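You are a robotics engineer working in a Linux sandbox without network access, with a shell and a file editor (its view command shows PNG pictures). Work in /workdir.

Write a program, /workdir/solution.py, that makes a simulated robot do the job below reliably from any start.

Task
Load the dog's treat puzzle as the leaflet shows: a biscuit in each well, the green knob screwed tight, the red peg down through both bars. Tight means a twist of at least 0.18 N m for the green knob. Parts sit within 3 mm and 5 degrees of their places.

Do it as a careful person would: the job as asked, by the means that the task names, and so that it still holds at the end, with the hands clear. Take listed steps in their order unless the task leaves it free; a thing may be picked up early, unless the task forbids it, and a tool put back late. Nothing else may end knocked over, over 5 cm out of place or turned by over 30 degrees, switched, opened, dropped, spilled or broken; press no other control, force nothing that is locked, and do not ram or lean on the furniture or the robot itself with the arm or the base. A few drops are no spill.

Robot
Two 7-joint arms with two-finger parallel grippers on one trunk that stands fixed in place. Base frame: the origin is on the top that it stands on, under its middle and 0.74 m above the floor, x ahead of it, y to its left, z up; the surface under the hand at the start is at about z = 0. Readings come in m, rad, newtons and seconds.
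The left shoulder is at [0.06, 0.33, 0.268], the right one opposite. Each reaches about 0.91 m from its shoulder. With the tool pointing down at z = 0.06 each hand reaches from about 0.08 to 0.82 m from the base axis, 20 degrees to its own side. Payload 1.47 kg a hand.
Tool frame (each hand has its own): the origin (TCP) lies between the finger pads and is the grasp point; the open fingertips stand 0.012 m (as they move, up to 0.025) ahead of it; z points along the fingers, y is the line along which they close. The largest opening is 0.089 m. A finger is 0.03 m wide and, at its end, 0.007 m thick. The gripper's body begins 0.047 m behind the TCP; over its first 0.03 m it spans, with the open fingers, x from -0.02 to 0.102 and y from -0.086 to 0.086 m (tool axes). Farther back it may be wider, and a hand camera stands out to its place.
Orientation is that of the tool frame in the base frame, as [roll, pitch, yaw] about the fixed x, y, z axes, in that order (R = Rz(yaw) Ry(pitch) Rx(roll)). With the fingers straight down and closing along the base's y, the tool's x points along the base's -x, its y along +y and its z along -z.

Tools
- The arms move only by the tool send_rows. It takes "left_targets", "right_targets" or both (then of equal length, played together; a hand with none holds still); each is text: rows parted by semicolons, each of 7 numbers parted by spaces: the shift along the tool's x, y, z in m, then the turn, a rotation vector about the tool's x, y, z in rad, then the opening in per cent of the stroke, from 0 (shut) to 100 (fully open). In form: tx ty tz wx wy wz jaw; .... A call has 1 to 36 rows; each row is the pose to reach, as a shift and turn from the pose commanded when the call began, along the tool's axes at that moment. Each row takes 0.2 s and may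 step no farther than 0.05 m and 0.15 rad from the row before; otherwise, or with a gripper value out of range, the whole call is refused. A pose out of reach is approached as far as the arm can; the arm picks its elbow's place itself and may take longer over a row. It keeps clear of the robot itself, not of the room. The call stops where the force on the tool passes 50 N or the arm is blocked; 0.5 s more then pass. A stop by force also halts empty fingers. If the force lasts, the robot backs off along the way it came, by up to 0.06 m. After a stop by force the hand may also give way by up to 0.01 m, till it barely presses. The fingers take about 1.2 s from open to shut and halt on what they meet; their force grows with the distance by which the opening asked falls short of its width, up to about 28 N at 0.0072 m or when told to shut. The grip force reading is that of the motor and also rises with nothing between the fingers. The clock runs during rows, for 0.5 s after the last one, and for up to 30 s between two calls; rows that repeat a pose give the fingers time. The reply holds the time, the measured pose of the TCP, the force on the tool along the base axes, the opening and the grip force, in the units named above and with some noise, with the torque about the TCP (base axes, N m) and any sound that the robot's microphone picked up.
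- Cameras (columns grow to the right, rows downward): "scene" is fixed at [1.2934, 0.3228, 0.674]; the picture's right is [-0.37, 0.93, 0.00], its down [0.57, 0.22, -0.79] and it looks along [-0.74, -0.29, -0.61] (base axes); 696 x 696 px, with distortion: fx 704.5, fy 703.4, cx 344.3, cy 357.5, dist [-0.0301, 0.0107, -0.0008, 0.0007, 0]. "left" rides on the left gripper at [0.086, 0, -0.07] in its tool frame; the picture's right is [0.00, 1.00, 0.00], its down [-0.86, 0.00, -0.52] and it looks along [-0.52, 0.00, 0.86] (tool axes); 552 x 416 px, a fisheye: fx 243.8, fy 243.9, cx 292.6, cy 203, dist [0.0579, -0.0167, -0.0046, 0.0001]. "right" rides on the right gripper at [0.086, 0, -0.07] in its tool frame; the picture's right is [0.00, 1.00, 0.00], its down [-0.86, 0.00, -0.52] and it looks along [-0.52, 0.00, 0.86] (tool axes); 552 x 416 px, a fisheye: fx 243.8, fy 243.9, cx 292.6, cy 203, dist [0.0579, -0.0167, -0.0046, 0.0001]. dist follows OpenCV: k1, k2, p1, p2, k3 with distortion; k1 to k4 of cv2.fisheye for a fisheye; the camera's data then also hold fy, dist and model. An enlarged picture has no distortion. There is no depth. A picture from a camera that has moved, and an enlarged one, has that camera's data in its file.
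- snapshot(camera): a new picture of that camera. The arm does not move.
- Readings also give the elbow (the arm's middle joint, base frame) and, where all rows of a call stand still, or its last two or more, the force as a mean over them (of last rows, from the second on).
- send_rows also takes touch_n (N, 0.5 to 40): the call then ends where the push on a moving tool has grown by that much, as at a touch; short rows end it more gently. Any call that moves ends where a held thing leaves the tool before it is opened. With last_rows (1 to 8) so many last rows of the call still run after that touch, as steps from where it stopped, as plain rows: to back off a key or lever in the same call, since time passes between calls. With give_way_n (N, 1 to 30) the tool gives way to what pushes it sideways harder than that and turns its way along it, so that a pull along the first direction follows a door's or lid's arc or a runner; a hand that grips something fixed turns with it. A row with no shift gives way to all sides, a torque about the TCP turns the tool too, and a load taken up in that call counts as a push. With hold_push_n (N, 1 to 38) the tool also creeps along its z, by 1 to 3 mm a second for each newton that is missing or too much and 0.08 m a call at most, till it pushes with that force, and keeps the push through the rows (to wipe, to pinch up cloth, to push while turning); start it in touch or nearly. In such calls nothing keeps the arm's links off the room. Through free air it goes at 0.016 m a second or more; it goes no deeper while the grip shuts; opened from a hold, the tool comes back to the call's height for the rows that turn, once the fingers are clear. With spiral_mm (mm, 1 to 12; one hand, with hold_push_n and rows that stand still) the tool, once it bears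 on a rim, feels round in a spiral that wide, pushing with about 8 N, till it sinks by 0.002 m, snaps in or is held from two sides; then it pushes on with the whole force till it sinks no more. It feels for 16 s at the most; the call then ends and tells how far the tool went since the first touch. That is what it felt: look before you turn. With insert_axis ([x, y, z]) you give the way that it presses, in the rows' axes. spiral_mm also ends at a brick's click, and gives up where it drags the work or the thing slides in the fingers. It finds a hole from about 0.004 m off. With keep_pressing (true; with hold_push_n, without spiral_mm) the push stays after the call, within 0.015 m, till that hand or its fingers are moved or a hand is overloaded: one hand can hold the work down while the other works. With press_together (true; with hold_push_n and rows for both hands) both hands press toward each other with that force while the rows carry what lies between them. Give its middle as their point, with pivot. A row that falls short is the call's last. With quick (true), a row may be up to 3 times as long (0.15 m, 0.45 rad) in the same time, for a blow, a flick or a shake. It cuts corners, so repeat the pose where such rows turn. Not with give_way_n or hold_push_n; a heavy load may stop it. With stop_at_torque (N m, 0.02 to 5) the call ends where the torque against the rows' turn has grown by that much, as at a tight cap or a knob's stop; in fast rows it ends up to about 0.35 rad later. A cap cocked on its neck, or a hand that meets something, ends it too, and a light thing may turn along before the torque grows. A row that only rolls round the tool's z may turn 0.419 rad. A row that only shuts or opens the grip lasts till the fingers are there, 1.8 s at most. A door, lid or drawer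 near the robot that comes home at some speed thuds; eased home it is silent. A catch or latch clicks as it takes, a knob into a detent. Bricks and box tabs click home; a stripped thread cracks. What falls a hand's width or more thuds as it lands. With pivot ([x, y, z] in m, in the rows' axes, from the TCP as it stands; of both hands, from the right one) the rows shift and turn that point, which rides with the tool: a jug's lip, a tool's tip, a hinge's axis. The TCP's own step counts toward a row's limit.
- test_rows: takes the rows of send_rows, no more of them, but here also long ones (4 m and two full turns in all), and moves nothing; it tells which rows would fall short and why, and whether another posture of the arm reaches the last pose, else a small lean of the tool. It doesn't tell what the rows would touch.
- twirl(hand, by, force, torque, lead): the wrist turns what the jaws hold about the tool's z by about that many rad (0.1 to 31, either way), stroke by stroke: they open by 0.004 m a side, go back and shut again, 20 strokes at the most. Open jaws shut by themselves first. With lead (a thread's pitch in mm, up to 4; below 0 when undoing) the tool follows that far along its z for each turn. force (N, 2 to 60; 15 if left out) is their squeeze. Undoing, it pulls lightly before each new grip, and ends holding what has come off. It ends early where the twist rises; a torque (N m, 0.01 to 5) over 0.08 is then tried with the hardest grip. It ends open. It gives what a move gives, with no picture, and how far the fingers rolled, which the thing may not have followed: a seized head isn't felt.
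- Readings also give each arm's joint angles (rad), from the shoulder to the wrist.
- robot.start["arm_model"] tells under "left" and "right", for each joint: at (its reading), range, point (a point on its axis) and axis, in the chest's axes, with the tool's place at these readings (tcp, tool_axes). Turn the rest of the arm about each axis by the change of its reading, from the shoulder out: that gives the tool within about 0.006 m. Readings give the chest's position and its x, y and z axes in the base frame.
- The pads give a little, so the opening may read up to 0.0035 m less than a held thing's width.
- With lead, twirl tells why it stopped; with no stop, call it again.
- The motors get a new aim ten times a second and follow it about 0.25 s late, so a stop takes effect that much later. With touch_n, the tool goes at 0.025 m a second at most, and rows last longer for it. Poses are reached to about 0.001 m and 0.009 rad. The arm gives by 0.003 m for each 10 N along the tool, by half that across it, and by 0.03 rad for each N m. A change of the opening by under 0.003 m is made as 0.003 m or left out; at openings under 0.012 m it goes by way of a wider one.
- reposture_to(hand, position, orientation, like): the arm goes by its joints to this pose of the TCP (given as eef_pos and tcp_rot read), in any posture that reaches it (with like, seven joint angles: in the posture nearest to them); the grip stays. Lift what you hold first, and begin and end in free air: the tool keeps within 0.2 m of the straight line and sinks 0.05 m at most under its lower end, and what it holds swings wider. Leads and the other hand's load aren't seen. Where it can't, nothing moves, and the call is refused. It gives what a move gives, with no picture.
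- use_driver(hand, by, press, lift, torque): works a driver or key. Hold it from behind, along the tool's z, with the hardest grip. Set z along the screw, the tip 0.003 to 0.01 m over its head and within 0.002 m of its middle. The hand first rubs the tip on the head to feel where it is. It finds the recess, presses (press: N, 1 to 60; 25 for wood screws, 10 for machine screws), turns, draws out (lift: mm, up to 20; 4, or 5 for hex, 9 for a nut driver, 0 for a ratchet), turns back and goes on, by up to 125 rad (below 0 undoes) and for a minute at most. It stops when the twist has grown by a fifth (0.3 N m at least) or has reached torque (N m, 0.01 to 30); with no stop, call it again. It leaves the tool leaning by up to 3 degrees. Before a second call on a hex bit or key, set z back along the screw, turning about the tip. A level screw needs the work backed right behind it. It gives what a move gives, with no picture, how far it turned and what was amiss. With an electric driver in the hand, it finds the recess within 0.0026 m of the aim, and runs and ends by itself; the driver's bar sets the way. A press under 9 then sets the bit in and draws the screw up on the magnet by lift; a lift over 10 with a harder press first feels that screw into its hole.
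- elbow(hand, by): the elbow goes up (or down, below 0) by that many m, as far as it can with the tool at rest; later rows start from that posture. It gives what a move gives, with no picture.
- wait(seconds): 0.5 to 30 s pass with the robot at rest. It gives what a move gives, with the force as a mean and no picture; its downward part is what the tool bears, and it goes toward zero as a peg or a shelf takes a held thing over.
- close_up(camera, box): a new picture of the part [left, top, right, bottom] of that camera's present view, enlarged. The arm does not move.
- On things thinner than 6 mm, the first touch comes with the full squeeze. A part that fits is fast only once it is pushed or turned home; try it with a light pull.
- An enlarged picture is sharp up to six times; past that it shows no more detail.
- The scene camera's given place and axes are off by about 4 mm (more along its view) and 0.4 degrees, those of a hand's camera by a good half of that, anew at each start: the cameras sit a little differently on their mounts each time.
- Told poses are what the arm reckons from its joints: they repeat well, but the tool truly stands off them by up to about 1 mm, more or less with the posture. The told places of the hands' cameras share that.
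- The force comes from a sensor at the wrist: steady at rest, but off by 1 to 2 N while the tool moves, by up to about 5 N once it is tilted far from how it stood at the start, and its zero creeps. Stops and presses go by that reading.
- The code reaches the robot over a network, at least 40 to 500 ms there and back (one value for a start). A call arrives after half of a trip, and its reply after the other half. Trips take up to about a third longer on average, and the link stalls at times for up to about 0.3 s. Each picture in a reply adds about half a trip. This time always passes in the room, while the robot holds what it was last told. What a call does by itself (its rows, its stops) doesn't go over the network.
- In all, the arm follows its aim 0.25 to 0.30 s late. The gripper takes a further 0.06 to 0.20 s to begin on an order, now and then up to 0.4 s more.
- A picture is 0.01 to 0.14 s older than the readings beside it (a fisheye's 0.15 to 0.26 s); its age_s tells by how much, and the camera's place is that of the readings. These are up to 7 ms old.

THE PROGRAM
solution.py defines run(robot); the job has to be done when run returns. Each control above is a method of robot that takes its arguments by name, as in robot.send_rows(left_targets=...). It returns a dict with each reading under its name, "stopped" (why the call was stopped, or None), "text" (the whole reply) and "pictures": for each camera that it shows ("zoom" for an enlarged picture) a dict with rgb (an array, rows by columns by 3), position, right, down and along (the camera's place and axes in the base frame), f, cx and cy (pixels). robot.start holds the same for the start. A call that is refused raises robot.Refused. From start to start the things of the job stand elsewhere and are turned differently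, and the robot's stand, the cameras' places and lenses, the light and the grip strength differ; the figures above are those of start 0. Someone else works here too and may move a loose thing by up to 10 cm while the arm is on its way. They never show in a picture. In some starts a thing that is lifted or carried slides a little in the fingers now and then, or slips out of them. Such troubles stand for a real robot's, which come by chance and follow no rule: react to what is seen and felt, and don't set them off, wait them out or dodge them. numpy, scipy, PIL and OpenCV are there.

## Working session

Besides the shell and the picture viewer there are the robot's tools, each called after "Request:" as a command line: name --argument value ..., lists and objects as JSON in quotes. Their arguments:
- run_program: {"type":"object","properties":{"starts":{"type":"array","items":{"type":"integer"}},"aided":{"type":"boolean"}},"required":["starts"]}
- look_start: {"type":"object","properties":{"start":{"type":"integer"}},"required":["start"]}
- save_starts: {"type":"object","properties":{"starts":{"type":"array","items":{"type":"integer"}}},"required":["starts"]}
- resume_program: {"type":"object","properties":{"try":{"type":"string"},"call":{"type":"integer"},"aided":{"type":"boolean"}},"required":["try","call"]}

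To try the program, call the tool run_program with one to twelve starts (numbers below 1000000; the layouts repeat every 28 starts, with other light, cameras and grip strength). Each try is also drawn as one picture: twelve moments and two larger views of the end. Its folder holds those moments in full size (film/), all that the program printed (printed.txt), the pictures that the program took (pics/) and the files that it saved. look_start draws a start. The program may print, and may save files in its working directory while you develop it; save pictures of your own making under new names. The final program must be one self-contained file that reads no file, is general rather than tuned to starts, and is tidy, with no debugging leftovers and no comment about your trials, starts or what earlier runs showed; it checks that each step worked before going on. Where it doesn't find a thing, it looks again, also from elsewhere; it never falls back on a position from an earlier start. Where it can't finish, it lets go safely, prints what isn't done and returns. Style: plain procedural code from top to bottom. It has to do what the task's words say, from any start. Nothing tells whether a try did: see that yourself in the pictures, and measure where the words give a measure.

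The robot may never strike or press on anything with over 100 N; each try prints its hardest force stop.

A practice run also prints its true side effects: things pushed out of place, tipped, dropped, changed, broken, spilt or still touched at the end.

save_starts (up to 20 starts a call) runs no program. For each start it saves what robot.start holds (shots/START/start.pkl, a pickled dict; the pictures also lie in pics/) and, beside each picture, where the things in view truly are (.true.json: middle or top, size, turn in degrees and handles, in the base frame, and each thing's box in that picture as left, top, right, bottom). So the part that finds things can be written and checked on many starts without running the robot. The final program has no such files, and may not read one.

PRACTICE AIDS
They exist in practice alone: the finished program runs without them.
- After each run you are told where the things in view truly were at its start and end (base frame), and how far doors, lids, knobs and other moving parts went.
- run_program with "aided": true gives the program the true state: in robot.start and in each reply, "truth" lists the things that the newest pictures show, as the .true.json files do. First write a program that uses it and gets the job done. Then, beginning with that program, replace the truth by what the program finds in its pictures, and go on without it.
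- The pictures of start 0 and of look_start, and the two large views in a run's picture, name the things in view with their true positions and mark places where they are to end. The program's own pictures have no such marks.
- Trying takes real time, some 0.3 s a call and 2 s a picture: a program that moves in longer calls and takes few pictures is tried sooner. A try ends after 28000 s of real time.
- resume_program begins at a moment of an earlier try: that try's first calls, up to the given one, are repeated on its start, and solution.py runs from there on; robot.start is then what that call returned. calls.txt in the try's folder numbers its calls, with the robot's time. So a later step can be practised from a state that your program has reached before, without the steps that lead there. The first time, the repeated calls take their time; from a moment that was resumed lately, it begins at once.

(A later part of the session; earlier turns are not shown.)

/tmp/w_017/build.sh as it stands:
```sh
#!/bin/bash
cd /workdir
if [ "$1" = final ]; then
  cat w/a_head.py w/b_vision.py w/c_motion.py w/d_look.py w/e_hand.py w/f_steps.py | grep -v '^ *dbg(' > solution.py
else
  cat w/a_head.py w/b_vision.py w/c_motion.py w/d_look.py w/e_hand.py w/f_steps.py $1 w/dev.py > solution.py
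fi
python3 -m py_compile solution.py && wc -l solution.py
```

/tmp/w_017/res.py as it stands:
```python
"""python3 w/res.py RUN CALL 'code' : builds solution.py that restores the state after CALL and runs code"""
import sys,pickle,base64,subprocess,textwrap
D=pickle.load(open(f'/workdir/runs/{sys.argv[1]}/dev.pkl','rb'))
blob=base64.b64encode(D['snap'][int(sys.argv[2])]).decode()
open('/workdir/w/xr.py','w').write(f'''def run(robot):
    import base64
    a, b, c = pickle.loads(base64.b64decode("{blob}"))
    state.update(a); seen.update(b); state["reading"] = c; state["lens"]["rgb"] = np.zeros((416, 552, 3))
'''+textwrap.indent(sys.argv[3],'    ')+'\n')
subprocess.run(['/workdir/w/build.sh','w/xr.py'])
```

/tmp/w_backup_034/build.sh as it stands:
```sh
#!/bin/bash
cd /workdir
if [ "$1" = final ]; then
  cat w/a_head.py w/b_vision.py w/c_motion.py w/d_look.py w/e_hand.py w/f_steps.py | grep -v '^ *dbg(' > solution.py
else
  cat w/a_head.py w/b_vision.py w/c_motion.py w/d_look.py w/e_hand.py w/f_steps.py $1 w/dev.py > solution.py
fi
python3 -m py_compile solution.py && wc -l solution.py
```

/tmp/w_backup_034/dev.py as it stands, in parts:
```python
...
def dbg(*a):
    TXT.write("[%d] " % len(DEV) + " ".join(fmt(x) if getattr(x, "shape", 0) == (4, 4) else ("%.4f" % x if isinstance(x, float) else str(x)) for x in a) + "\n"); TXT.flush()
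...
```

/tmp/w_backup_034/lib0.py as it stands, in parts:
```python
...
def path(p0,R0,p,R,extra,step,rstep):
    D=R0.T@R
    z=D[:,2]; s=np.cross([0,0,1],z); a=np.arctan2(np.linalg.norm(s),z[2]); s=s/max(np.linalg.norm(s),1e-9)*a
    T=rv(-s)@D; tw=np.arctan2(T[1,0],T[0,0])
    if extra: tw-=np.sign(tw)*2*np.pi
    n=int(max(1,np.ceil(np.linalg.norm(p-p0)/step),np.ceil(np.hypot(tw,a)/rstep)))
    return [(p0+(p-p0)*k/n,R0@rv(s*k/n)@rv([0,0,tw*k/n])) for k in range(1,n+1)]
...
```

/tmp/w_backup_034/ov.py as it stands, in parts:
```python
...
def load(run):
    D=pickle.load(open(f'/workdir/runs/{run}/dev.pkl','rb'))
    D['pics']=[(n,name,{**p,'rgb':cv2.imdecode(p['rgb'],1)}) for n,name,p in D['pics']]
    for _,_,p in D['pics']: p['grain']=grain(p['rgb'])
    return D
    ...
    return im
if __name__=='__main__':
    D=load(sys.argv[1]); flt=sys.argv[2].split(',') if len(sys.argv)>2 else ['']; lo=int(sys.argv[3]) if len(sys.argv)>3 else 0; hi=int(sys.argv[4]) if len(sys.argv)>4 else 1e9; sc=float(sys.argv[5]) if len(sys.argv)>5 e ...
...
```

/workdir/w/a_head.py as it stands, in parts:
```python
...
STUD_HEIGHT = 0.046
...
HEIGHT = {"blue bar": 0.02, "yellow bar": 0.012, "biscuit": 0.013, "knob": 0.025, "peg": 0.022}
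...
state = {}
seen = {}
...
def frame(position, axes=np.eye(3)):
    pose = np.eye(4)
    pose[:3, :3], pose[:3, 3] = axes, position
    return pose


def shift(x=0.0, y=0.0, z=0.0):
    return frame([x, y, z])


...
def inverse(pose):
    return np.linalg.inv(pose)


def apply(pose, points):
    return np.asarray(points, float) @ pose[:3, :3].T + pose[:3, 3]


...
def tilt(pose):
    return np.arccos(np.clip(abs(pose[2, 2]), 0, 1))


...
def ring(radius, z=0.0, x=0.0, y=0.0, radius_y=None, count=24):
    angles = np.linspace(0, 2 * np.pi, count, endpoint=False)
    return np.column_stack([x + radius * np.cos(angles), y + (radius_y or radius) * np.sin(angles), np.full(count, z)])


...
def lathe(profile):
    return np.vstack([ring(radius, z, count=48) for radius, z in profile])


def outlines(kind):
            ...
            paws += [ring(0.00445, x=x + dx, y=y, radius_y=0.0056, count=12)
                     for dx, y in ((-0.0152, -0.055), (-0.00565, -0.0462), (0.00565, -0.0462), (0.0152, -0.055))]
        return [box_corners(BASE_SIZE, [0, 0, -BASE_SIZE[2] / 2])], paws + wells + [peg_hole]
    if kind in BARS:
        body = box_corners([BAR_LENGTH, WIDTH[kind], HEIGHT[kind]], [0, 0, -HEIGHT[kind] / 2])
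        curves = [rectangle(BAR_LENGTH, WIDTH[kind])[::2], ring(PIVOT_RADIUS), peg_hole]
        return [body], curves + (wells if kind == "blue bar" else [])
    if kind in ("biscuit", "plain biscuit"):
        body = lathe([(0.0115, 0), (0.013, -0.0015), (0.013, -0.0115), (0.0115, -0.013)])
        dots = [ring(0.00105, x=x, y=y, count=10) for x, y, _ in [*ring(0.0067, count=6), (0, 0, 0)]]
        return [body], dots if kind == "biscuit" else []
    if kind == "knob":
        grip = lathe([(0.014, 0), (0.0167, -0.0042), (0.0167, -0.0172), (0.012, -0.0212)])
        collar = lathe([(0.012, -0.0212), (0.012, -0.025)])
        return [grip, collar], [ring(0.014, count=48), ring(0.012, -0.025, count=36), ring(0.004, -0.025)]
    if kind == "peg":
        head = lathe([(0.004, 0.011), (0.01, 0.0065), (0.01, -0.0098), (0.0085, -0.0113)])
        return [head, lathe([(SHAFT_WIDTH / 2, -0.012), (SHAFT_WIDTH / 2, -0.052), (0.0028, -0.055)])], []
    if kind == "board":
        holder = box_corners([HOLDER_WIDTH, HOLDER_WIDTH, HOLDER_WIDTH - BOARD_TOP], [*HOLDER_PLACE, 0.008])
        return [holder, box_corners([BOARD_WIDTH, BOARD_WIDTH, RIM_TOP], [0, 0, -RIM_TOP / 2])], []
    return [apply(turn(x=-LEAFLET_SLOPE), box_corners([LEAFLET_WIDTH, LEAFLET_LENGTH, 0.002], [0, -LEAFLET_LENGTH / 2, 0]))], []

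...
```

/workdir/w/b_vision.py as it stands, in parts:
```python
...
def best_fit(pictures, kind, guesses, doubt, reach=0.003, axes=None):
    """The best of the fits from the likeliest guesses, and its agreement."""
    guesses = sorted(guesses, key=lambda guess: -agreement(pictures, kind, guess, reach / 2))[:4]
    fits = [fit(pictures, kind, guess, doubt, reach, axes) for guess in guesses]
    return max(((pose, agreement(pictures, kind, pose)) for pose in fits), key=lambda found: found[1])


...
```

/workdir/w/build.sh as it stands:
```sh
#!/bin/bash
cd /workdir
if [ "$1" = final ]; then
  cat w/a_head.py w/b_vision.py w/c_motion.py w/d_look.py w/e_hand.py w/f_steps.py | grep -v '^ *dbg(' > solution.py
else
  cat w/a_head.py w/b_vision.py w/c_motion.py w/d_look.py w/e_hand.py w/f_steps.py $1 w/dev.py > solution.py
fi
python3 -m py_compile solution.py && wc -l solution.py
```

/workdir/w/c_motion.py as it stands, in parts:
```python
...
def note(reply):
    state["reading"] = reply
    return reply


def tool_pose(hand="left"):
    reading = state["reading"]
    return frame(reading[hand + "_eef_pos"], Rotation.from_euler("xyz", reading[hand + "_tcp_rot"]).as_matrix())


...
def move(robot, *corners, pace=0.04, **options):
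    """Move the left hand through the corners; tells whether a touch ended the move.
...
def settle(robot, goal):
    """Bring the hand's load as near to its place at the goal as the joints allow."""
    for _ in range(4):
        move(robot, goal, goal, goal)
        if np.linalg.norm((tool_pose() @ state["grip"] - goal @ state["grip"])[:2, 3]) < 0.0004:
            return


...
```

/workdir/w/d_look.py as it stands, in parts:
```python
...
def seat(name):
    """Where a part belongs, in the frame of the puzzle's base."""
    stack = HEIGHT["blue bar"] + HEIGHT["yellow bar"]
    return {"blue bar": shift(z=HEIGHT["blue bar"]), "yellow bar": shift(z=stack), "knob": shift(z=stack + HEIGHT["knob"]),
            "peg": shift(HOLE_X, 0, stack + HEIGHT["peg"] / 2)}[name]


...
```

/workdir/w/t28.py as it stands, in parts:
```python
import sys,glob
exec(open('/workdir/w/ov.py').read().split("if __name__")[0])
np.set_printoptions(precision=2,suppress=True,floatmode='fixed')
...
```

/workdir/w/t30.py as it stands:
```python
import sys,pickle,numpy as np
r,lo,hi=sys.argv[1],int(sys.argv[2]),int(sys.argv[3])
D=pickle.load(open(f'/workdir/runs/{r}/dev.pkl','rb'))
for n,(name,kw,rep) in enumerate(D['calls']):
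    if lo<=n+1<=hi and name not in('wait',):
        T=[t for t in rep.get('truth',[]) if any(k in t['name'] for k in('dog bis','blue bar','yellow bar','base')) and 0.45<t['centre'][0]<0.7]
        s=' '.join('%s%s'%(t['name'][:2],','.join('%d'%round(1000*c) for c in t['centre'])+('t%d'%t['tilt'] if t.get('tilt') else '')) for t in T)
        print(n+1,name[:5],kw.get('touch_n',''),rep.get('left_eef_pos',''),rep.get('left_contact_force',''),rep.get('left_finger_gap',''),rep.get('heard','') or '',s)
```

```bash
cd /workdir; cat > w/t31.py <<'EOF'
import sys,glob,pickle,numpy as np,os
from scipy.spatial.transform import Rotation as Ro
np.set_printoptions(precision=1,suppress=True,floatmode='fixed',linewidth=200)
def bis(T): return np.array(sorted([t['centre'] for t in T if 'dog bis' in t['name']],key=lambda c:(round(c[2]*50-0.2),c[0])))
for p in sorted(sum([glob.glob(f'/workdir/runs/{a}*/dev.pkl') for a in sys.argv[1:]],[])):
    D=pickle.load(open(p,'rb')); C=D['calls']
    k=next((n for n,c in enumerate(C) if c[0]=='twirl'),None)
    if k is None: continue
    st,sn,rd=pickle.loads(D['snap'][k-1])
    def pose(r):
        P=np.eye(4); P[:3,:3]=Ro.from_euler('xyz',r['left_tcp_rot']).as_matrix(); P[:3,3]=r['left_eef_pos']; return P
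    K=pose(C[k-2][2])@st['grip']; K2=pose(C[k-1][2])@st['grip']
    off=(K@[0,0,-0.025,1])[:2]-sn['base'][:2,3]
    T=[c[2].get('truth',[]) for c in C[k-3:k+3]]
    B=[bis(t) for t in T]
    d=[np.abs(b-a)[:,:2].max()*1000 if a.shape==b.shape and len(a) else -1 for a,b in zip(B,B[1:])]
    kn=[next(((t['tilt'],t['yaw'],t['centre'][2]) for t in tt if 'knob' in t['name'] and 'green' in t['name']),None) for tt in T[1:3]]
    mv=(B[2]-B[1])[:,:2].ravel()*1000 if B[1].shape==B[2].shape else ''
    print(p.split('/')[-2][:3],p.split('start')[-1].split('/')[0],'off',off*1000,'tilt',K[:2,2]*57.3,kn,'dz %.1f'%(1000*(K2-K)[2,3]),'F',C[k-1][2]['left_contact_force'],'d',np.array(d).astype(int),np.rint(mv).astype(int) if len(mv) else '')
EOF
python3 w/t31.py 032 033 034
```

```text
032 29 off [-0.1 -0.2] tilt [-0.1  0.2] [(0, 70.0, 0.092), (0, 70.0, 0.09)] dz -1.4 F [-0.7, 1.4, 0.7] d [0 1 0 0 0] [-1  0  0  0  0  0 -1  0]
032 33 off [0.5 0.2] tilt [0.2 0.0] [(1, -47.0, 0.092), (0, -47.0, 0.09)] dz -2.1 F [0.3, 0.4, 0.9] d [0 1 0 0 0] [ 0  0  0  0  0  0 -1  0]
032 36 off [ 0.2 -0.0] tilt [0.1 0.1] [(1, -178.0, 0.092), (0, -177.0, 0.09)] dz -2.2 F [-0.2, 0.5, 0.0] d [0 1 0 0 0] [ 0  1  0  1 -1  0  0  0]
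032 39 off [-0.3  0.4] tilt [-0.1 -0.5] [(1, -179.0, 0.092), (0, -179.0, 0.09)] dz -2.1 F [0.0, 0.8, 0.0] d [0 1 1 1 0] [ 0  0 -1  0  0  0 -1  0]
032 45 off [-0.2  0.4] tilt [0.1 0.1] [(0, 139.0, 0.093), (0, 139.0, 0.09)] dz -2.7 F [0.4, -0.5, 0.4] d [0 1 0 0 0] [-1  1  0  0 -1  0 -1  0]
032 48 off [ 0.2 -0.3] tilt [0.0 0.2] [(0, -177.0, 0.092), (0, -177.0, 0.09)] dz -2.2 F [0.4, 0.6, -0.2] d [0 1 0 0 1] [-1  0  0  0  0  0  0  0]
032 54 off [-0.3 -0.2] tilt [-0.3 -0.5] [(1, -179.0, 0.093), (0, -179.0, 0.09)] dz -2.8 F [0.7, -0.1, -0.2] d [0 1 0 0 0] [-1  1  0  0 -1  0  0  0]
032 59 off [0.5 0.1] tilt [-0.2 -0.0] [(0, 95.0, 0.092), (0, 94.0, 0.09)] dz -2.1 F [0.0, -0.2, 0.0] d [0 1 1 0 1] [ 0  0  0  0  0  0 -1  0]
032 70 off [ 0.4 -0.0] tilt [0.0 0.0] [(0, -180.0, 0.092), (0, -180.0, 0.09)] dz -1.6 F [-0.2, -0.2, 0.4] d [0 1 0 0 1] [-1  0 -1  1  0  0 -1  0]
032 77 off [ 0.3 -0.1] tilt [-0.1 -0.1] [(0, -178.0, 0.093), (0, -178.0, 0.09)] dz -2.6 F [-0.4, 0.5, 0.0] d [0 1 0 0 0] [ 0  0  0  0 -1  0  0  0]
033 30 off [0.2 0.1] tilt [ 0.0 -0.1] [(0, -178.0, 0.092), (0, -178.0, 0.09)] dz -2.0 F [-0.2, -0.4, 1.0] d [1 1 0 0 0] [0 1 0 0 0 0 0 0]
033 32 off [-0.1  0.2] tilt [-0.1 -0.1] [(0, -81.0, 0.092), (0, -81.0, 0.09)] dz -2.4 F [-0.6, 0.7, -1.0] d [0 1 0 0 0] [-1  0  0  1  0  0 -1  0]
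033 34 off [ 0.4 -0.4] tilt [-0.1  0.1] [(0, 79.0, 0.092), (0, 79.0, 0.09)] dz -1.7 F [-1.4, 1.8, 0.4] d [0 1 0 0 0] [-1  0 -1  0  0  0 -1  0]
033 46 off [0.2 0.3] tilt [-0.2  0.3] [(0, 95.0, 0.093), (0, 95.0, 0.09)] dz -2.6 F [-0.3, 0.4, -0.2] d [0 1 0 0 0] [-1  0 -1  1  0  0  0  0]
034 28 off [ 0.0 -0.4] tilt [-0.0 -0.1] [(0, -169.0, 0.093), (0, -168.0, 0.09)] dz -2.7 F [-0.7, 0.7, 0.2] d [0 1 0 0 0] [-1  0 -1  0  0  0  0  0]
034 35 off [0.2 0.0] tilt [0.0 0.2] [(2, 174.0, 0.092), (0, 174.0, 0.09)] dz -2.2 F [0.3, 0.4, 0.2] d [3 1 0 0 1] [-1  0  0  1 -1  0  0  0]
034 37 off [0.3 0.1] tilt [-0.4 -0.0] [(0, -175.0, 0.092), (0, -175.0, 0.09)] dz -2.2 F [-1.8, 1.7, 0.9] d [0 1 0 0 0] [ 0  0  0  0  0  0 -1  0]
034 41 off [0.2 0.0] tilt [-0.2 -0.3] [(1, -115.0, 0.091), (0, -115.0, 0.09)] dz -1.4 F [0.0, -0.3, 0.0] d [0 0 0 0 0] [0 0 0 0 0 0 0 1]
034 44 off [-0.1  0.0] tilt [-0.0  0.0] [(0, 34.0, 0.092), (0, 33.0, 0.09)] dz -2.2 F [0.4, 1.9, -0.5] d [0 1 3 0 1] [ 0  0 -1  0  0  0  0  0]
034 47 off [-0.1 -0.3] tilt [-0.0  0.1] [(0, -177.0, 0.092), (0, -177.0, 0.09)] dz -2.1 F [0.2, 0.0, 0.9] d [0 1 0 0 0] [-1  0  0 -1  0  0  0  0]
034 50 off [0.6 0.3] tilt [-0.2  0.3] [(0, -160.0, 0.092), (0, -159.0, 0.09)] dz -2.7 F [-0.3, -0.3, 0.0] d [0 1 0 0 0] [0 0 0 0 0 0 0 1]
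034 51 off [0.0 0.3] tilt [ 0.1 -0.3] [(1, 78.0, 0.092), (0, 78.0, 0.09)] dz -1.7 F [-1.0, 0.3, 0.1] d [0 3 0 0 0] [-1  0 -1  0  3  1  3  0]
034 52 off [-0.0  0.2] tilt [ 0.1 -0.0] [(0, -176.0, 0.093), (0, -176.0, 0.09)] dz -2.8 F [0.8, -0.1, -0.6] d [0 1 1 0 0] [ 0  0 -1  0  0  0  0  0]
034 53 off [0.2 0.3] tilt [-0.1 -0.2] [(0, -179.0, 0.092), (0, -179.0, 0.09)] dz -2.6 F [-0.1, 0.4, 0.3] d [0 1 0 0 0] [0 0 0 1 0 0 0 0]
034 61 off [0.0 0.2] tilt [ 0.2 -0.1] [(0, -46.0, 0.092), (0, -46.0, 0.09)] dz -1.8 F [-0.2, 0.7, 0.1] d [0 1 0 0 0] [0 1 0 0 0 0 0 1]
```

```bash
cd /workdir; python3 w/t30.py 034_start35 386 392 | cut -c1-200; python3 w/t30.py 034_start44 324 330 | cut -c1-200; python3 - <<'EOF'
import pickle
for r,ns in (('034_start35',(388,389)),('034_start51',(453,454)),('034_start44',(327,328))):
    D=pickle.load(open(f'/workdir/runs/{r}/dev.pkl','rb'))
    for n in ns:
        rep=D['calls'][n-1][2]; print(r,n,rep['clock'],rep['stopped'],rep['left_moment'],rep['left_gripper_force'],[(t['centre'],t['tilt']) for t in rep['truth'] if t['name']=='green knob'])
EOF
cat w/res.py
```

```text
386 close      tr587,2,42 bl587,1,48 ye587,2,64 do665,9,50 do509,-6,50 do509,-5,30 do664,9,30
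387 send_  [0.5879, 0.0026, 0.1204] [-0.5, -0.2, -0.1] 0.034  tr587,2,42 bl587,1,48 ye587,2,64 do665,9,50 do509,-6,50 do509,-5,30 do664,9,30
388 send_ 3 [0.5881, 0.0029, 0.1134] [1.8, -0.2, -0.3] 0.034  tr587,2,42 bl587,1,48 ye588,2,64 do667,10,50 do512,-7,50 do509,-5,30 do664,9,30
389 send_ 3 [0.5881, 0.0029, 0.1112] [0.3, 0.4, 0.2] 0.034  tr587,2,42 bl586,2,48 ye587,2,64 do667,10,50 do511,-7,50 do508,-5,30 do664,10,30
390 twirl  [0.5872, 0.0028, 0.1076] [-0.3, -0.3, -0.2] 0.0504  tr587,2,42 bl586,2,48 ye587,2,64 do667,10,50 do511,-7,50 do508,-5,30 do664,10,30
391 twirl  [0.5868, 0.0034, 0.1051] [-0.2, -0.2, 0.0] 0.0504  tr587,2,42 bl586,2,48 ye587,2,64 do667,10,50 do511,-7,50 do508,-5,30 do664,10,30
392 twirl  [0.5871, 0.0034, 0.1038] [-0.1, -0.2, -0.1] 0.0504  tr587,2,42 bl586,2,48 ye587,2,64 do667,10,50 do511,-6,50 do508,-5,30 do664,10,30
324 send_  [0.5737, 0.0097, 0.1215] [-0.5, 0.9, -0.2] 0.0335  tr573,10,42 bl573,9,48 ye573,9,64 do650,12,30 do495,8,50 do650,12,50 do495,7,30
325 send_  [0.5737, 0.0097, 0.1215] [-0.6, 0.9, -0.2] 0.0335  tr573,10,42 bl573,9,48 ye573,9,64 do650,12,30 do495,8,50 do650,12,50 do495,7,30
326 send_ 3 [0.5732, 0.0094, 0.1143] [0.4, 1.5, -0.1] 0.0335  tr573,10,42 bl573,9,48 ye573,9,64 do650,12,30 do495,8,50 do650,12,50 do495,7,30
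327 send_ 3 [0.5736, 0.0097, 0.1121] [0.4, 1.9, -0.5] 0.0335  tr573,10,42 bl572,9,48 ye573,9,64 do649,12,30 do495,8,50 do650,12,50 do495,7,30
328 twirl  [0.5731, 0.0096, 0.1089] [-0.7, 1.0, -0.1] 0.0504  tr573,10,42 bl573,9,48 ye573,10,64 do649,12,30 do497,7,50 do653,12,50 do495,7,30
329 twirl  [0.5723, 0.0099, 0.1061] [-0.3, 0.7, -0.1] 0.0504  tr573,10,42 bl573,9,48 ye573,10,64 do649,12,30 do497,7,50 do653,12,50 do495,7,30
330 twirl  [0.573, 0.0099, 0.1055] [-0.5, 0.9, -0.3] 0.0504  tr573,10,42 bl573,9,48 ye573,10,64 do649,13,30 do497,7,50 do653,12,50 do494,7,30
034_start35 388 548.9 None [0.07, -0.11, 0.01] 28.2 [([0.587, 0.002, 0.092], 2)]
034_start35 389 550.4 stopped in row 4 (left hand): the force on the tool changed by as much as was asked; the commanded pose now lies on the row's line, as far along as the tool got [0.02, -0.1, 0.02] 27.9 [([0.587, 0.002, 0.09], 0)]
034_start51 453 545.8 None [0.0, -0.07, 0.0] 27.8 [([0.581, 0.006, 0.092], 1)]
034_start51 454 547.2 stopped in row 4 (left hand): the force on the tool changed by as much as was asked; the commanded pose now lies on the row's line, as far along as the tool got [-0.03, -0.1, -0.03] 28.1 [([0.581, 0.006, 0.09], 0)]
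034_start44 327 497.6 stopped in row 4 (left hand): the force on the tool changed by as much as was asked; the commanded pose now lies on the row's line, as far along as the tool got [-0.14, -0.07, 0.01] 28.0 [([0.573, 0.01, 0.09], 0)]
034_start44 328 564.7 None [-0.14, -0.11, -0.02] 0.1 [([0.573, 0.01, 0.086], 0)]
"""python3 w/res.py RUN:CALL,RUN:CALL 'code' : builds solution.py that restores the state after CALL and runs code"""
import sys,pickle,base64,subprocess,textwrap
blobs={}
for item in sys.argv[1].split(','):
    r,n=item.split(':'); D=pickle.load(open(f'/workdir/runs/{r}/dev.pkl','rb')); s=D['snap'][int(n)]
    blobs[pickle.loads(s)[2]['clock']]=base64.b64encode(s).decode()
open('/workdir/w/xr.py','w').write(f'''def run(robot):
    import base64
    blobs = {blobs!r}
    a, b, c = pickle.loads(base64.b64decode(blobs[min(blobs, key=lambda t: abs(t - robot.start["clock"]))]))
    state.update(a); seen.update(b); state["reading"] = c; state["lens"]["rgb"] = np.zeros((416, 552, 3))
'''+textwrap.indent(sys.argv[2],'    ')+'\n')
print(list(blobs)); subprocess.run(['/workdir/w/build.sh','w/xr.py'])
```

```bash
cd /workdir; cat > /tmp/code.py <<'EOF'
def tr():
    T = state["reading"].get("truth", [])
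    return " ".join("%s%s" % (t["name"][:2], ",".join("%d" % round(1000 * c) for c in t["centre"]) + ("t%d" % t["tilt"] if t.get("tilt") else "")) for t in sorted(T, key=lambda t: (t["name"], round(t["centre"][2], 2), t["centre"][0])) if any(k in t["name"] for k in ("dog bis", "blue bar", "green", "base")))
goal = frame((seen["base"] @ seat("knob"))[:3, 3], (tool_pose() @ state["grip"])[:3, :3]) @ inverse(state["grip"])
lift = STUD_HEIGHT + HEIGHT["knob"] - seat("knob")[2, 3]
robot.close_up(camera="left", box=[0, 0, 551, 415])
for x, y in [(0, 0), (0.0006, 0), (-0.0006, 0), (0, 0), (0.0012, 0), (-0.0012, 0)]:
    trial = shift(x, y) @ goal
    settle(robot, shift(z=lift + 0.003) @ trial)
    dbg("XX start", x, y, tr()); last = tr()
    for h in np.arange(0.0145, 0.0055, -0.001):
        touched = move(robot, shift(z=h) @ trial, pace=0.001, touch_n=3)
        r = state["reading"]
        dbg("XX", "%.1f" % (h * 1000), r["left_eef_pos"], r["left_contact_force"], " ".join(a for a, b in zip(tr().split(), last.split()) if a != b)); last = tr()
        if touched: break
    move(robot, shift(z=lift + 0.003) @ trial, pace=0.002, touch_n=6)
    dbg("XX up", state["reading"]["left_eef_pos"], state["reading"]["stopped"] is not None)
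    if state["reading"]["stopped"]: break
EOF
python3 w/res.py 034_start51:450 "$(cat /tmp/code.py)"
```

```text
1554 solution.py
[541.6]
```

Request:
resume_program --try "034_start51" --call 450 --aided true

```text
start 51: the program ran to its end; ended at 552 s after 11 calls; force stops 0; side effects: tp knob is still touched; picture: runs/035_start51/film.png
truly, at the start (base frame, m): treat puzzle base middle [0.581, 0.006, 0.042], turned 178.0 degrees; blue bar middle [0.859, 0.068, 0.024], turned 178.0 degrees; yellow bar middle [0.828, -0.035, 0.02], turned -7.0 degrees; dog biscuit middle [0.286, -0.197, 0.007], turned -40.0 degrees; dog biscuit middle [0.144, -0.137, 0.007], turned 156.0 degrees; dog biscuit middle [0.358, -0.181, 0.007], turned -156.0 degrees; dog biscuit middle [0.37, 0.02, 0.013], turned 180.0 degrees; red peg middle [0.26, -0.035, 0.039], turned 180.0 degrees; green knob middle [0.277, 0.025, 0.019], turned 79.0 degrees; treat puzzle leaflet middle [0.64, -0.255, 0.133], turned -177.0 degrees; biscuit board middle [0.31, 0.02, 0.014], turned 180.0 degrees; coffee maker water tank middle [0.552, -0.49, 0.277], turned 90.0 degrees; coffee maker brew button middle [0.625, -0.46, 0.372], slid to -0.0 (shut 0.0, open 0.003); capsule coffee maker cord middle [0.44, -0.543, 0.189]; capsule coffee maker middle [0.65, -0.49, 0.285], turned 90.0 degrees; coffee maker lid middle [0.721, -0.49, 0.399], turned to -0.0 degrees (shut 0.0, open 85.0)
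truly, at the end (base frame, m): treat puzzle base middle [0.581, 0.006, 0.042], turned 179.0 degrees; blue bar middle [0.581, 0.006, 0.048], turned 179.0 degrees; yellow bar middle [0.581, 0.006, 0.064], turned 180.0 degrees; dog biscuit middle [0.506, 0.008, 0.05], turned -41.0 degrees; dog biscuit middle [0.661, 0.004, 0.05], turned 157.0 degrees; dog biscuit middle [0.502, 0.009, 0.03], turned -150.0 degrees; dog biscuit middle [0.657, 0.005, 0.03], turned 177.0 degrees; red peg middle [0.26, -0.035, 0.039], turned 180.0 degrees; green knob middle [0.581, 0.006, 0.09], turned 79.0 degrees; treat puzzle leaflet middle [0.64, -0.255, 0.133], turned -177.0 degrees; biscuit board middle [0.31, 0.02, 0.014], turned 180.0 degrees; bar board middle [0.858, 0.024, 0.007], turned 178.0 degrees; capsule coffee maker cord middle [0.44, -0.543, 0.189]
truly, parts that move: coffee maker brew button slides from 0 (shut) to 3 (open) mm: -0 at the start, -0 to -0 on the way, -0 at the end; coffee maker lid turns from 0 (shut) to 85 (open) degrees: -0 at the start, -0 to -0 on the way, -0 at the end
```

```bash
cd /workdir; grep "XX" runs/035_start51/log.txt | cut -c1-190
```

```text
[3] XX start 0 0 bl581,5,48 do503,9,30 do658,5,30 do503,7,50 do658,3,50 gr580,6,99t1 tr581,6,42
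[4] XX 14.5 [0.5818, 0.0052, 0.1182] [-0.5, -0.2, 0.0] gr581,6,96t1
[5] XX 13.5 [0.5823, 0.0063, 0.1171] [-0.5, -0.4, -0.4] gr581,7,95t1
[6] XX 12.5 [0.5816, 0.0053, 0.1158] [-0.3, -0.2, -0.2] gr581,6,94t1
[7] XX 11.5 [0.5814, 0.0055, 0.1158] [0.4, -0.6, 1.1] gr580,6,94t1
[8] XX 10.5 [0.5813, 0.0058, 0.1135] [-0.4, -0.4, -0.4] do506,8,50 do661,3,50 gr580,6,92t1
[9] XX 9.5 [0.5812, 0.0058, 0.1135] [-0.4, -0.4, -0.3] 
[10] XX 8.5 [0.5815, 0.006, 0.1117] [-0.4, -0.2, 0.1] bl581,6,48 do502,9,30 do657,5,30 do661,4,50 gr581,6,90
[11] XX up [0.5816, 0.0061, 0.1118] True
```

```bash
cd /workdir; grep "send_rows" runs/035_start51/log.txt | awk '{for(i=1;i<=NF;i++) if($i ~ /^n[0-9]+$/) printf "%s %s; ", $1, $(i+1)}'; echo; python3 - <<'EOF'
s=open('/tmp/code.py').read()
head=s[:s.index('for x, y in')]
open('/tmp/code2.py','w').write(head+'''last = tr()
def show(tag):
    nonlocal last
    r = state["reading"]
    dbg("XX", tag, r["clock"], r["left_eef_pos"], r["left_contact_force"], " ".join(a for a, b in zip(tr().split(), last.split()) if a != b)); last = tr()
for _ in range(3):
    note(robot.wait(seconds=5)); show("wait")
for x, y in [(0.0007, 0), (0.0007, 0.0005), (0.0007, -0.0005), (0, 0.0005), (0, -0.0005), (0, 0), (-0.0007, 0)]:
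    trial = shift(x, y) @ goal
    settle(robot, shift(z=lift + 0.003) @ trial); show("over %s %s" % (x, y))
    move(robot, shift(z=0.0105) @ trial, pace=0.001, touch_n=3); show("down")
    note(robot.wait(seconds=2)); show("wait")
    stop = move(robot, shift(z=lift + 0.003) @ trial, pace=0.002, touch_n=6)
    if stop: break
''')
EOF
python3 w/res.py 034_start51:450 "$(cat /tmp/code2.py)"
```

```text
[2] 543.1000; [3] 544.2000; [4] 545.4000; [5] 546.3000; [6] 547.3000; [7] 548.0000; [8] 549.0000; [9] 549.8000; [10] 550.9000; [11] 552.1000; 
1556 solution.py
[541.6]
```

Request:
resume_program --try "034_start51" --call 450 --aided true

```text
start 51: the program ran to its end; ended at 621 s after 43 calls; force stops 0; side effects: tp knob is still touched; picture: runs/036_start51/film.png
truly, at the start (base frame, m): treat puzzle base middle [0.581, 0.006, 0.042], turned 178.0 degrees; blue bar middle [0.859, 0.068, 0.024], turned 178.0 degrees; yellow bar middle [0.828, -0.035, 0.02], turned -7.0 degrees; dog biscuit middle [0.286, -0.197, 0.007], turned -40.0 degrees; dog biscuit middle [0.144, -0.137, 0.007], turned 156.0 degrees; dog biscuit middle [0.358, -0.181, 0.007], turned -156.0 degrees; dog biscuit middle [0.37, 0.02, 0.013], turned 180.0 degrees; red peg middle [0.26, -0.035, 0.039], turned 180.0 degrees; green knob middle [0.277, 0.025, 0.019], turned 79.0 degrees; treat puzzle leaflet middle [0.64, -0.255, 0.133], turned -177.0 degrees; biscuit board middle [0.31, 0.02, 0.014], turned 180.0 degrees; coffee maker water tank middle [0.552, -0.49, 0.277], turned 90.0 degrees; coffee maker brew button middle [0.625, -0.46, 0.372], slid to -0.0 (shut 0.0, open 0.003); capsule coffee maker cord middle [0.44, -0.543, 0.189]; capsule coffee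 maker middle [0.65, -0.49, 0.285], turned 90.0 degrees; coffee maker lid middle [0.721, -0.49, 0.399], turned to -0.0 degrees (shut 0.0, open 85.0)
truly, at the end (base frame, m): treat puzzle base middle [0.581, 0.006, 0.042], turned 178.0 degrees; blue bar middle [0.581, 0.006, 0.048], turned 178.0 degrees; yellow bar middle [0.581, 0.006, 0.064], turned 179.0 degrees; red peg middle [0.26, -0.035, 0.039], turned 180.0 degrees; green knob middle [0.58, 0.006, 0.099], turned 78.0 degrees; treat puzzle leaflet middle [0.64, -0.255, 0.133], turned -177.0 degrees; biscuit board middle [0.31, 0.02, 0.014], turned 180.0 degrees; bar board middle [0.858, 0.024, 0.007], turned 178.0 degrees; capsule coffee maker cord middle [0.44, -0.543, 0.189]
truly, parts that move: coffee maker brew button slides from 0 (shut) to 3 (open) mm: -0 at the start, -0 to -0 on the way, -0 at the end; coffee maker lid turns from 0 (shut) to 85 (open) degrees: -0 at the start, -0 to -0 on the way, -0 at the end
```

```bash
cd /workdir; grep "XX" runs/036_start51/log.txt | cut -c1-150 | sed 's/XX //'
```

```text
[2] wait 547.4000 [0.5814, 0.0051, 0.1315] [-0.7, -0.3, -0.3] 
[3] wait 553.0000 [0.5814, 0.0051, 0.1315] [-0.4, -0.2, -0.3] gr580,6,110t1
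[4] wait 558.5000 [0.5814, 0.0051, 0.1315] [-0.7, -0.4, 0.1] 
[5] over 0.0007 0 559.7000 [0.5824, 0.0056, 0.1211] [-0.5, -0.1, -0.4] gr581,6,99t1
[6] down 561.6000 [0.5821, 0.006, 0.1143] [-0.1, -0.3, -0.3] gr581,6,92t1
[7] wait 564.2000 [0.5821, 0.0059, 0.1142] [-0.3, -0.2, -0.2] 
[12] over 0.0007 0.0005 570.2000 [0.5828, 0.0066, 0.12] [-0.7, -0.1, -0.5] gr581,7,98t1
[13] down 572.1000 [0.5823, 0.0059, 0.1135] [0.0, -1.2, -0.3] bl581,6,48 gr581,6,91t1
[14] wait 574.7000 [0.5823, 0.0059, 0.1138] [-0.6, -0.8, -0.4] gr581,6,92t1
[17] over 0.0007 -0.0005 578.4000 [0.5826, 0.0052, 0.1214] [-0.3, -0.2, -0.4] gr581,6,100t1
[18] down 580.3000 [0.5825, 0.0053, 0.114] [-0.4, -0.4, -0.2] gr581,6,92t1
[19] wait 582.9000 [0.5826, 0.0052, 0.1143] [-0.3, -0.4, 0.0] 
[24] over 0 0.0005 588.9000 [0.5821, 0.0062, 0.1204] [-0.6, -0.3, -0.3] gr581,7,99t1
[25] down 590.8000 [0.5819, 0.0055, 0.1139] [-0.6, -0.4, -0.4] gr581,6,92t1
[26] wait 593.4000 [0.5821, 0.0057, 0.1142] [-0.5, -0.3, -0.3] gr581,6,93t1
[31] over 0 -0.0005 599.4000 [0.5821, 0.0048, 0.1209] [-0.4, -0.2, -0.5] gr581,5,99t1
[32] down 601.4000 [0.5817, 0.0054, 0.1139] [-0.5, -0.4, -0.5] gr581,6,92t1
[33] wait 604.0000 [0.5817, 0.0054, 0.1139] [-0.6, -0.3, -0.5] 
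[35] over 0 0 606.5000 [0.5815, 0.0059, 0.1208] [-0.5, -0.3, -0.5] gr580,6,99t1
[36] down 608.5000 [0.5816, 0.0058, 0.1143] [-0.4, 0.0, -0.1] gr580,6,92t1
[37] wait 611.0000 [0.5816, 0.0058, 0.1142] [-0.4, -0.2, -0.1] 
[40] over -0.0007 0 614.7000 [0.5807, 0.0055, 0.1206] [-0.7, -0.2, -0.4] gr580,6,99t1
[41] down 616.7000 [0.5815, 0.0056, 0.1137] [0.6, -0.4, -0.3] gr580,6,92t1
[42] wait 619.3000 [0.5813, 0.0053, 0.114] [-0.6, -0.3, -0.2] 
```

```bash
cd /workdir; python3 - <<'EOF'
import pickle
D=pickle.load(open('/workdir/runs/036_start51/dev.pkl','rb'))
for n in (0,3,12,25,42):
    rep=D['calls'][n][2]; print(n,[t['centre'] for t in rep.get('truth',[]) if 'dog bis' in t['name']])
EOF
```

```text
0 []
3 []
12 []
25 []
42 []
```

```bash
cd /workdir; cat > w/t32.py <<'EOF'
import sys,glob,pickle,numpy as np
from scipy.spatial.transform import Rotation as Ro
np.set_printoptions(precision=1,suppress=True,floatmode='fixed',linewidth=200)
def pose(r):
    P=np.eye(4); P[:3,:3]=Ro.from_euler('xyz',r['left_tcp_rot']).as_matrix(); P[:3,3]=r['left_eef_pos']; return P
rows=[]
for p in sorted(sum([glob.glob(f'/workdir/runs/{a}*/dev.pkl') for a in sys.argv[1:]],[])):
    D=pickle.load(open(p,'rb')); C=D['calls']
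    k=next((n for n,c in enumerate(C) if c[0]=='twirl'),None)
    if k is None: continue
    st,sn,rd=pickle.loads(D['snap'][k-1]); E=[]; Bs=[]
    for n in range(k-9,k):
        r=C[n][2]
        if C[n][0]!='send_rows' or abs(r['left_eef_pos'][0]-sn['base'][0,3])>0.02: continue
        T={t['name']:np.array(t['centre']) for t in r['truth']}
        if 'green knob' in T and 'treat puzzle base' in T:
            e=((pose(r)@st['grip'])@[0,0,-0.0125,1])[:2]
            if T['green knob'][2]>0.096: E.append(np.r_[T['green knob'][:2]-e,T['treat puzzle base'][:2]-sn['base'][:2,3]])
    hand=pose(C[k-1][2]); eng=((hand@st['grip'])@[0,0,-0.0125,1])[:2]-sn['base'][:2,3]
    e=np.mean(E,0)*1000; rows.append(np.r_[e,e[:2]-e[2:],eng*1000])
    print(p.split('/')[-2][:3],p.split('start')[-1].split('/')[0],e[:2]-e[2:],'y%d'%np.degrees(np.arctan2(hand[1,0],hand[0,0])),end=' | ')
rows=np.array(rows); np.set_printoptions(precision=2); print('\nknob err, base err, rel err, engaged est off\nmean',rows.mean(0),'\nsd  ',rows.std(0))
EOF
python3 w/t32.py 032 033 034
```

```text
032 29 [-0.1 -0.3] y-3 | 032 33 [-1.0 -0.2] y-1 | 032 36 [-0.9  0.1] y2 | 032 39 [-0.5 -0.2] y0 | 032 45 [-0.4  0.1] y0 | 032 48 [-0.9  0.6] y2 | 032 54 [-0.4 -0.4] y0 | 032 59 [-0.8  0.6] y0 | 032 70 [-1.0  0.3] y0 | 032 77 [-0.0  0.2] y-3 | 033 30 [-0.7  0.4] y2 | 033 32 [-0.4 -0.2] y0 | 033 34 [-0.5  0.0] y-3 | 033 46 [-0.6  0.5] y0 | 034 28 [0.1 0.3] y-3 | 034 35 [-0.8  0.3] y-4 | 034 37 [ 0.1 -0.1] y4 | 034 41 [0.2 0.5] y1 | 034 44 [-0.3 -0.4] y2 | 034 47 [-0.4 -0.2] y0 | 034 50 [0.2 0.4] y0 | 034 51 [-0.4  0.1] y-1 | 034 52 [0.2 0.6] y3 | 034 53 [-0.5  0.0] y0 | 034 61 [-0.8  0.2] y0 | 
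knob err, base err, rel err, engaged est off
mean [-0.28  0.20  0.14  0.06 -0.43  0.13  0.15  0.18] 
sd   [0.50 0.56 0.44 0.55 0.38 0.31 0.18 0.18]
```

```bash
cd /workdir; cat > w/t33.py <<'EOF'
import sys,glob,pickle,re,numpy as np,collections
from scipy.spatial.transform import Rotation as Ro
np.set_printoptions(precision=2,suppress=True,floatmode='fixed',linewidth=200)
def pose(r):
    P=np.eye(4); P[:3,:3]=Ro.from_euler('xyz',r['left_tcp_rot']).as_matrix(); P[:3,3]=r['left_eef_pos']; return P
MID={'biscuit':('dog biscuit',-0.0065),'knob':('green knob',-0.0125),'blue bar':('blue bar',-0.01),'yellow bar':('yellow bar',-0.006),'peg':('red peg',-0.022)}
rows=collections.defaultdict(list)
for p in sorted(sum([glob.glob(f'/workdir/runs/{a}*/dev.pkl') for a in sys.argv[1:]],[])):
    D=pickle.load(open(p,'rb')); C=D['calls']
    for m in re.finditer(r'^\[(\d+)\] line up ([a-z ]+?)(?: \d)? [-\d].* off (\S+)',open(p.replace('dev.pkl','log.txt')).read(),re.M):
        n,kind=int(m[1]),m[2]
        if float(m[3])>0.005 or n not in D['snap']: continue
        st,sn,rd=pickle.loads(D['snap'][n]); E=[]
        for r in (C[n-3][2] if 'left_eef_pos' in C[n-3][2] else C[n-2][2],C[n][2]):
            if 'left_eef_pos' not in r: continue
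            e=(pose(r)@st['grip'])@[0,0,MID[kind][1],1]
            t=min((t['centre'] for t in r['truth'] if t['name']==MID[kind][0]),key=lambda c:np.linalg.norm(e[:3]-c),default=None)
            b=[t['centre'] for t in r['truth'] if t['name']=='treat puzzle base']
            if t and b and np.linalg.norm(e[:3]-t)<0.004: E.append(np.r_[t-e[:3],b[0][:2]-sn['base'][:2,3],0.038-sn['base'][2,3]])
        if E:
            e=np.mean(E,0)*1000; up=abs(pose(r)[2,2])>0.8
            rows[kind+('' if up else ' leaning')].append(np.r_[e,e[:2]-e[3:5]])
for k,v in rows.items(): print(k,len(v),'part,base,rel mean',np.mean(v,0),'sd',np.std(v,0)[-2:])
EOF
python3 w/t33.py 032 033 034
```

```text
biscuit 100 part,base,rel mean [-0.15  0.10 -0.66  0.24  0.09 -0.05 -0.39  0.01] sd [0.48 0.40]
blue bar 25 part,base,rel mean [ 0.01 -0.14  0.02  0.07  0.02  0.11 -0.06 -0.16] sd [0.27 0.19]
yellow bar 25 part,base,rel mean [ 0.25  0.01 -0.02  0.08  0.06  0.10  0.17 -0.06] sd [0.31 0.35]
knob 25 part,base,rel mean [-0.27  0.10 -0.66  0.14  0.06 -0.02 -0.41  0.04] sd [0.34 0.31]
peg leaning 19 part,base,rel mean [-0.18  0.32  2.39 -0.05 -0.35 -0.05 -0.14  0.67] sd [0.46 0.38]
peg 6 part,base,rel mean [ 1.15  0.19  0.69  0.43  0.32 -0.32  0.72 -0.13] sd [0.38 0.33]
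```

```bash
cd /workdir; w/build.sh >/dev/null; cat > w/t34.py <<'EOF'
import sys,glob,re
exec(open('/workdir/w/ov.py').read().split("if __name__")[0])
np.set_printoptions(precision=2,suppress=True,floatmode='fixed',linewidth=200)
kind=sys.argv[1]; tn,mid={'knob':('green knob',-0.0125),'biscuit':('dog biscuit',-0.0065)}[kind]
old=outlines; SC=[1.0]
def outlines(k):
    b,c=old(k); s=np.array([SC[0],SC[0],1]); return [x*s for x in b],[x*s for x in c]
res={}
for p in sorted(glob.glob('/workdir/runs/03[234]*/dev.pkl')):
    r=p.split('/')[-2]; ms=list(re.finditer(r'^\[(\d+)\] held (%s ?\d?) '%kind,open(p.replace('dev.pkl','log.txt')).read(),re.M))
    if not ms: continue
    D=load(r)
    for m in ms[:2]:
        n=int(m[1]); P=[q for k,nm,q in D['pics'] if k==n]; st,sn,rd=pickle.loads(D['snap'][n]); state['reading']=rd; hand=tool_pose(); g=hand@st['grip']
        T=min((t['centre'] for t in D['calls'][n-1][2]['truth'] if t['name']==tn),key=lambda c:np.linalg.norm(g[:3,3]-c),default=None)
        if not P or T is None or tilt(hand)>0.3: continue
        for s in (1.0,1.007):
            SC[0]=s
            pose,share=best_fit(P,kind,[g],[0.003,0.0005,0.002,0.01,0.05,0.01],0.001,hand)
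            res.setdefault(s,[]).append(np.r_[(T-apply(pose,[0,0,mid]))*1000,share])
for s,v in res.items(): print(kind,s,len(v),np.mean(v,0),np.std(v,0))
EOF
(timeout 560 python3 w/t34.py knob &  timeout 560 python3 w/t34.py biscuit; wait)
```

```text
knob 1.0 25 [-0.27  0.08 -0.73  0.94] [0.53 0.62 0.36 0.02]
knob 1.007 25 [ 0.21  0.08 -0.27  0.94] [0.48 0.62 0.33 0.02]
biscuit 1.0 47 [-0.20  0.06 -0.70  0.96] [0.46 0.58 0.34 0.03]
biscuit 1.007 47 [ 0.19  0.07 -0.29  0.96] [0.47 0.58 0.35 0.03]
```

```bash
cd /workdir; cat > w/p4.py <<'EOF'
import sys; sys.path.insert(0,'/workdir/w'); from sub import *
def anyf(a,b):
    fs=[f for f in (A,B,C,Dl,H,S) if a in open(f).read()]
    assert len(fs)==1,(fs,a); sub(fs[0],a,b)
anyf('lathe([(0.0115, 0), (0.013, -0.0015), (0.013, -0.0115), (0.0115, -0.013)])','lathe([(0.0116, 0), (0.0131, -0.0015), (0.0131, -0.0115), (0.0116, -0.013)])')
anyf('ring(0.0067, count=6)','ring(0.00675, count=6)')
anyf('lathe([(0.014, 0), (0.0167, -0.0042), (0.0167, -0.0172), (0.012, -0.0212)])','lathe([(0.0141, 0), (0.0168, -0.0042), (0.0168, -0.0172), (0.012, -0.0212)])')
anyf('[ring(0.014, count=48), ','[ring(0.0141, count=48), ')
EOF
python3 w/p4.py; w/build.sh
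```

```text
1531 solution.py
```

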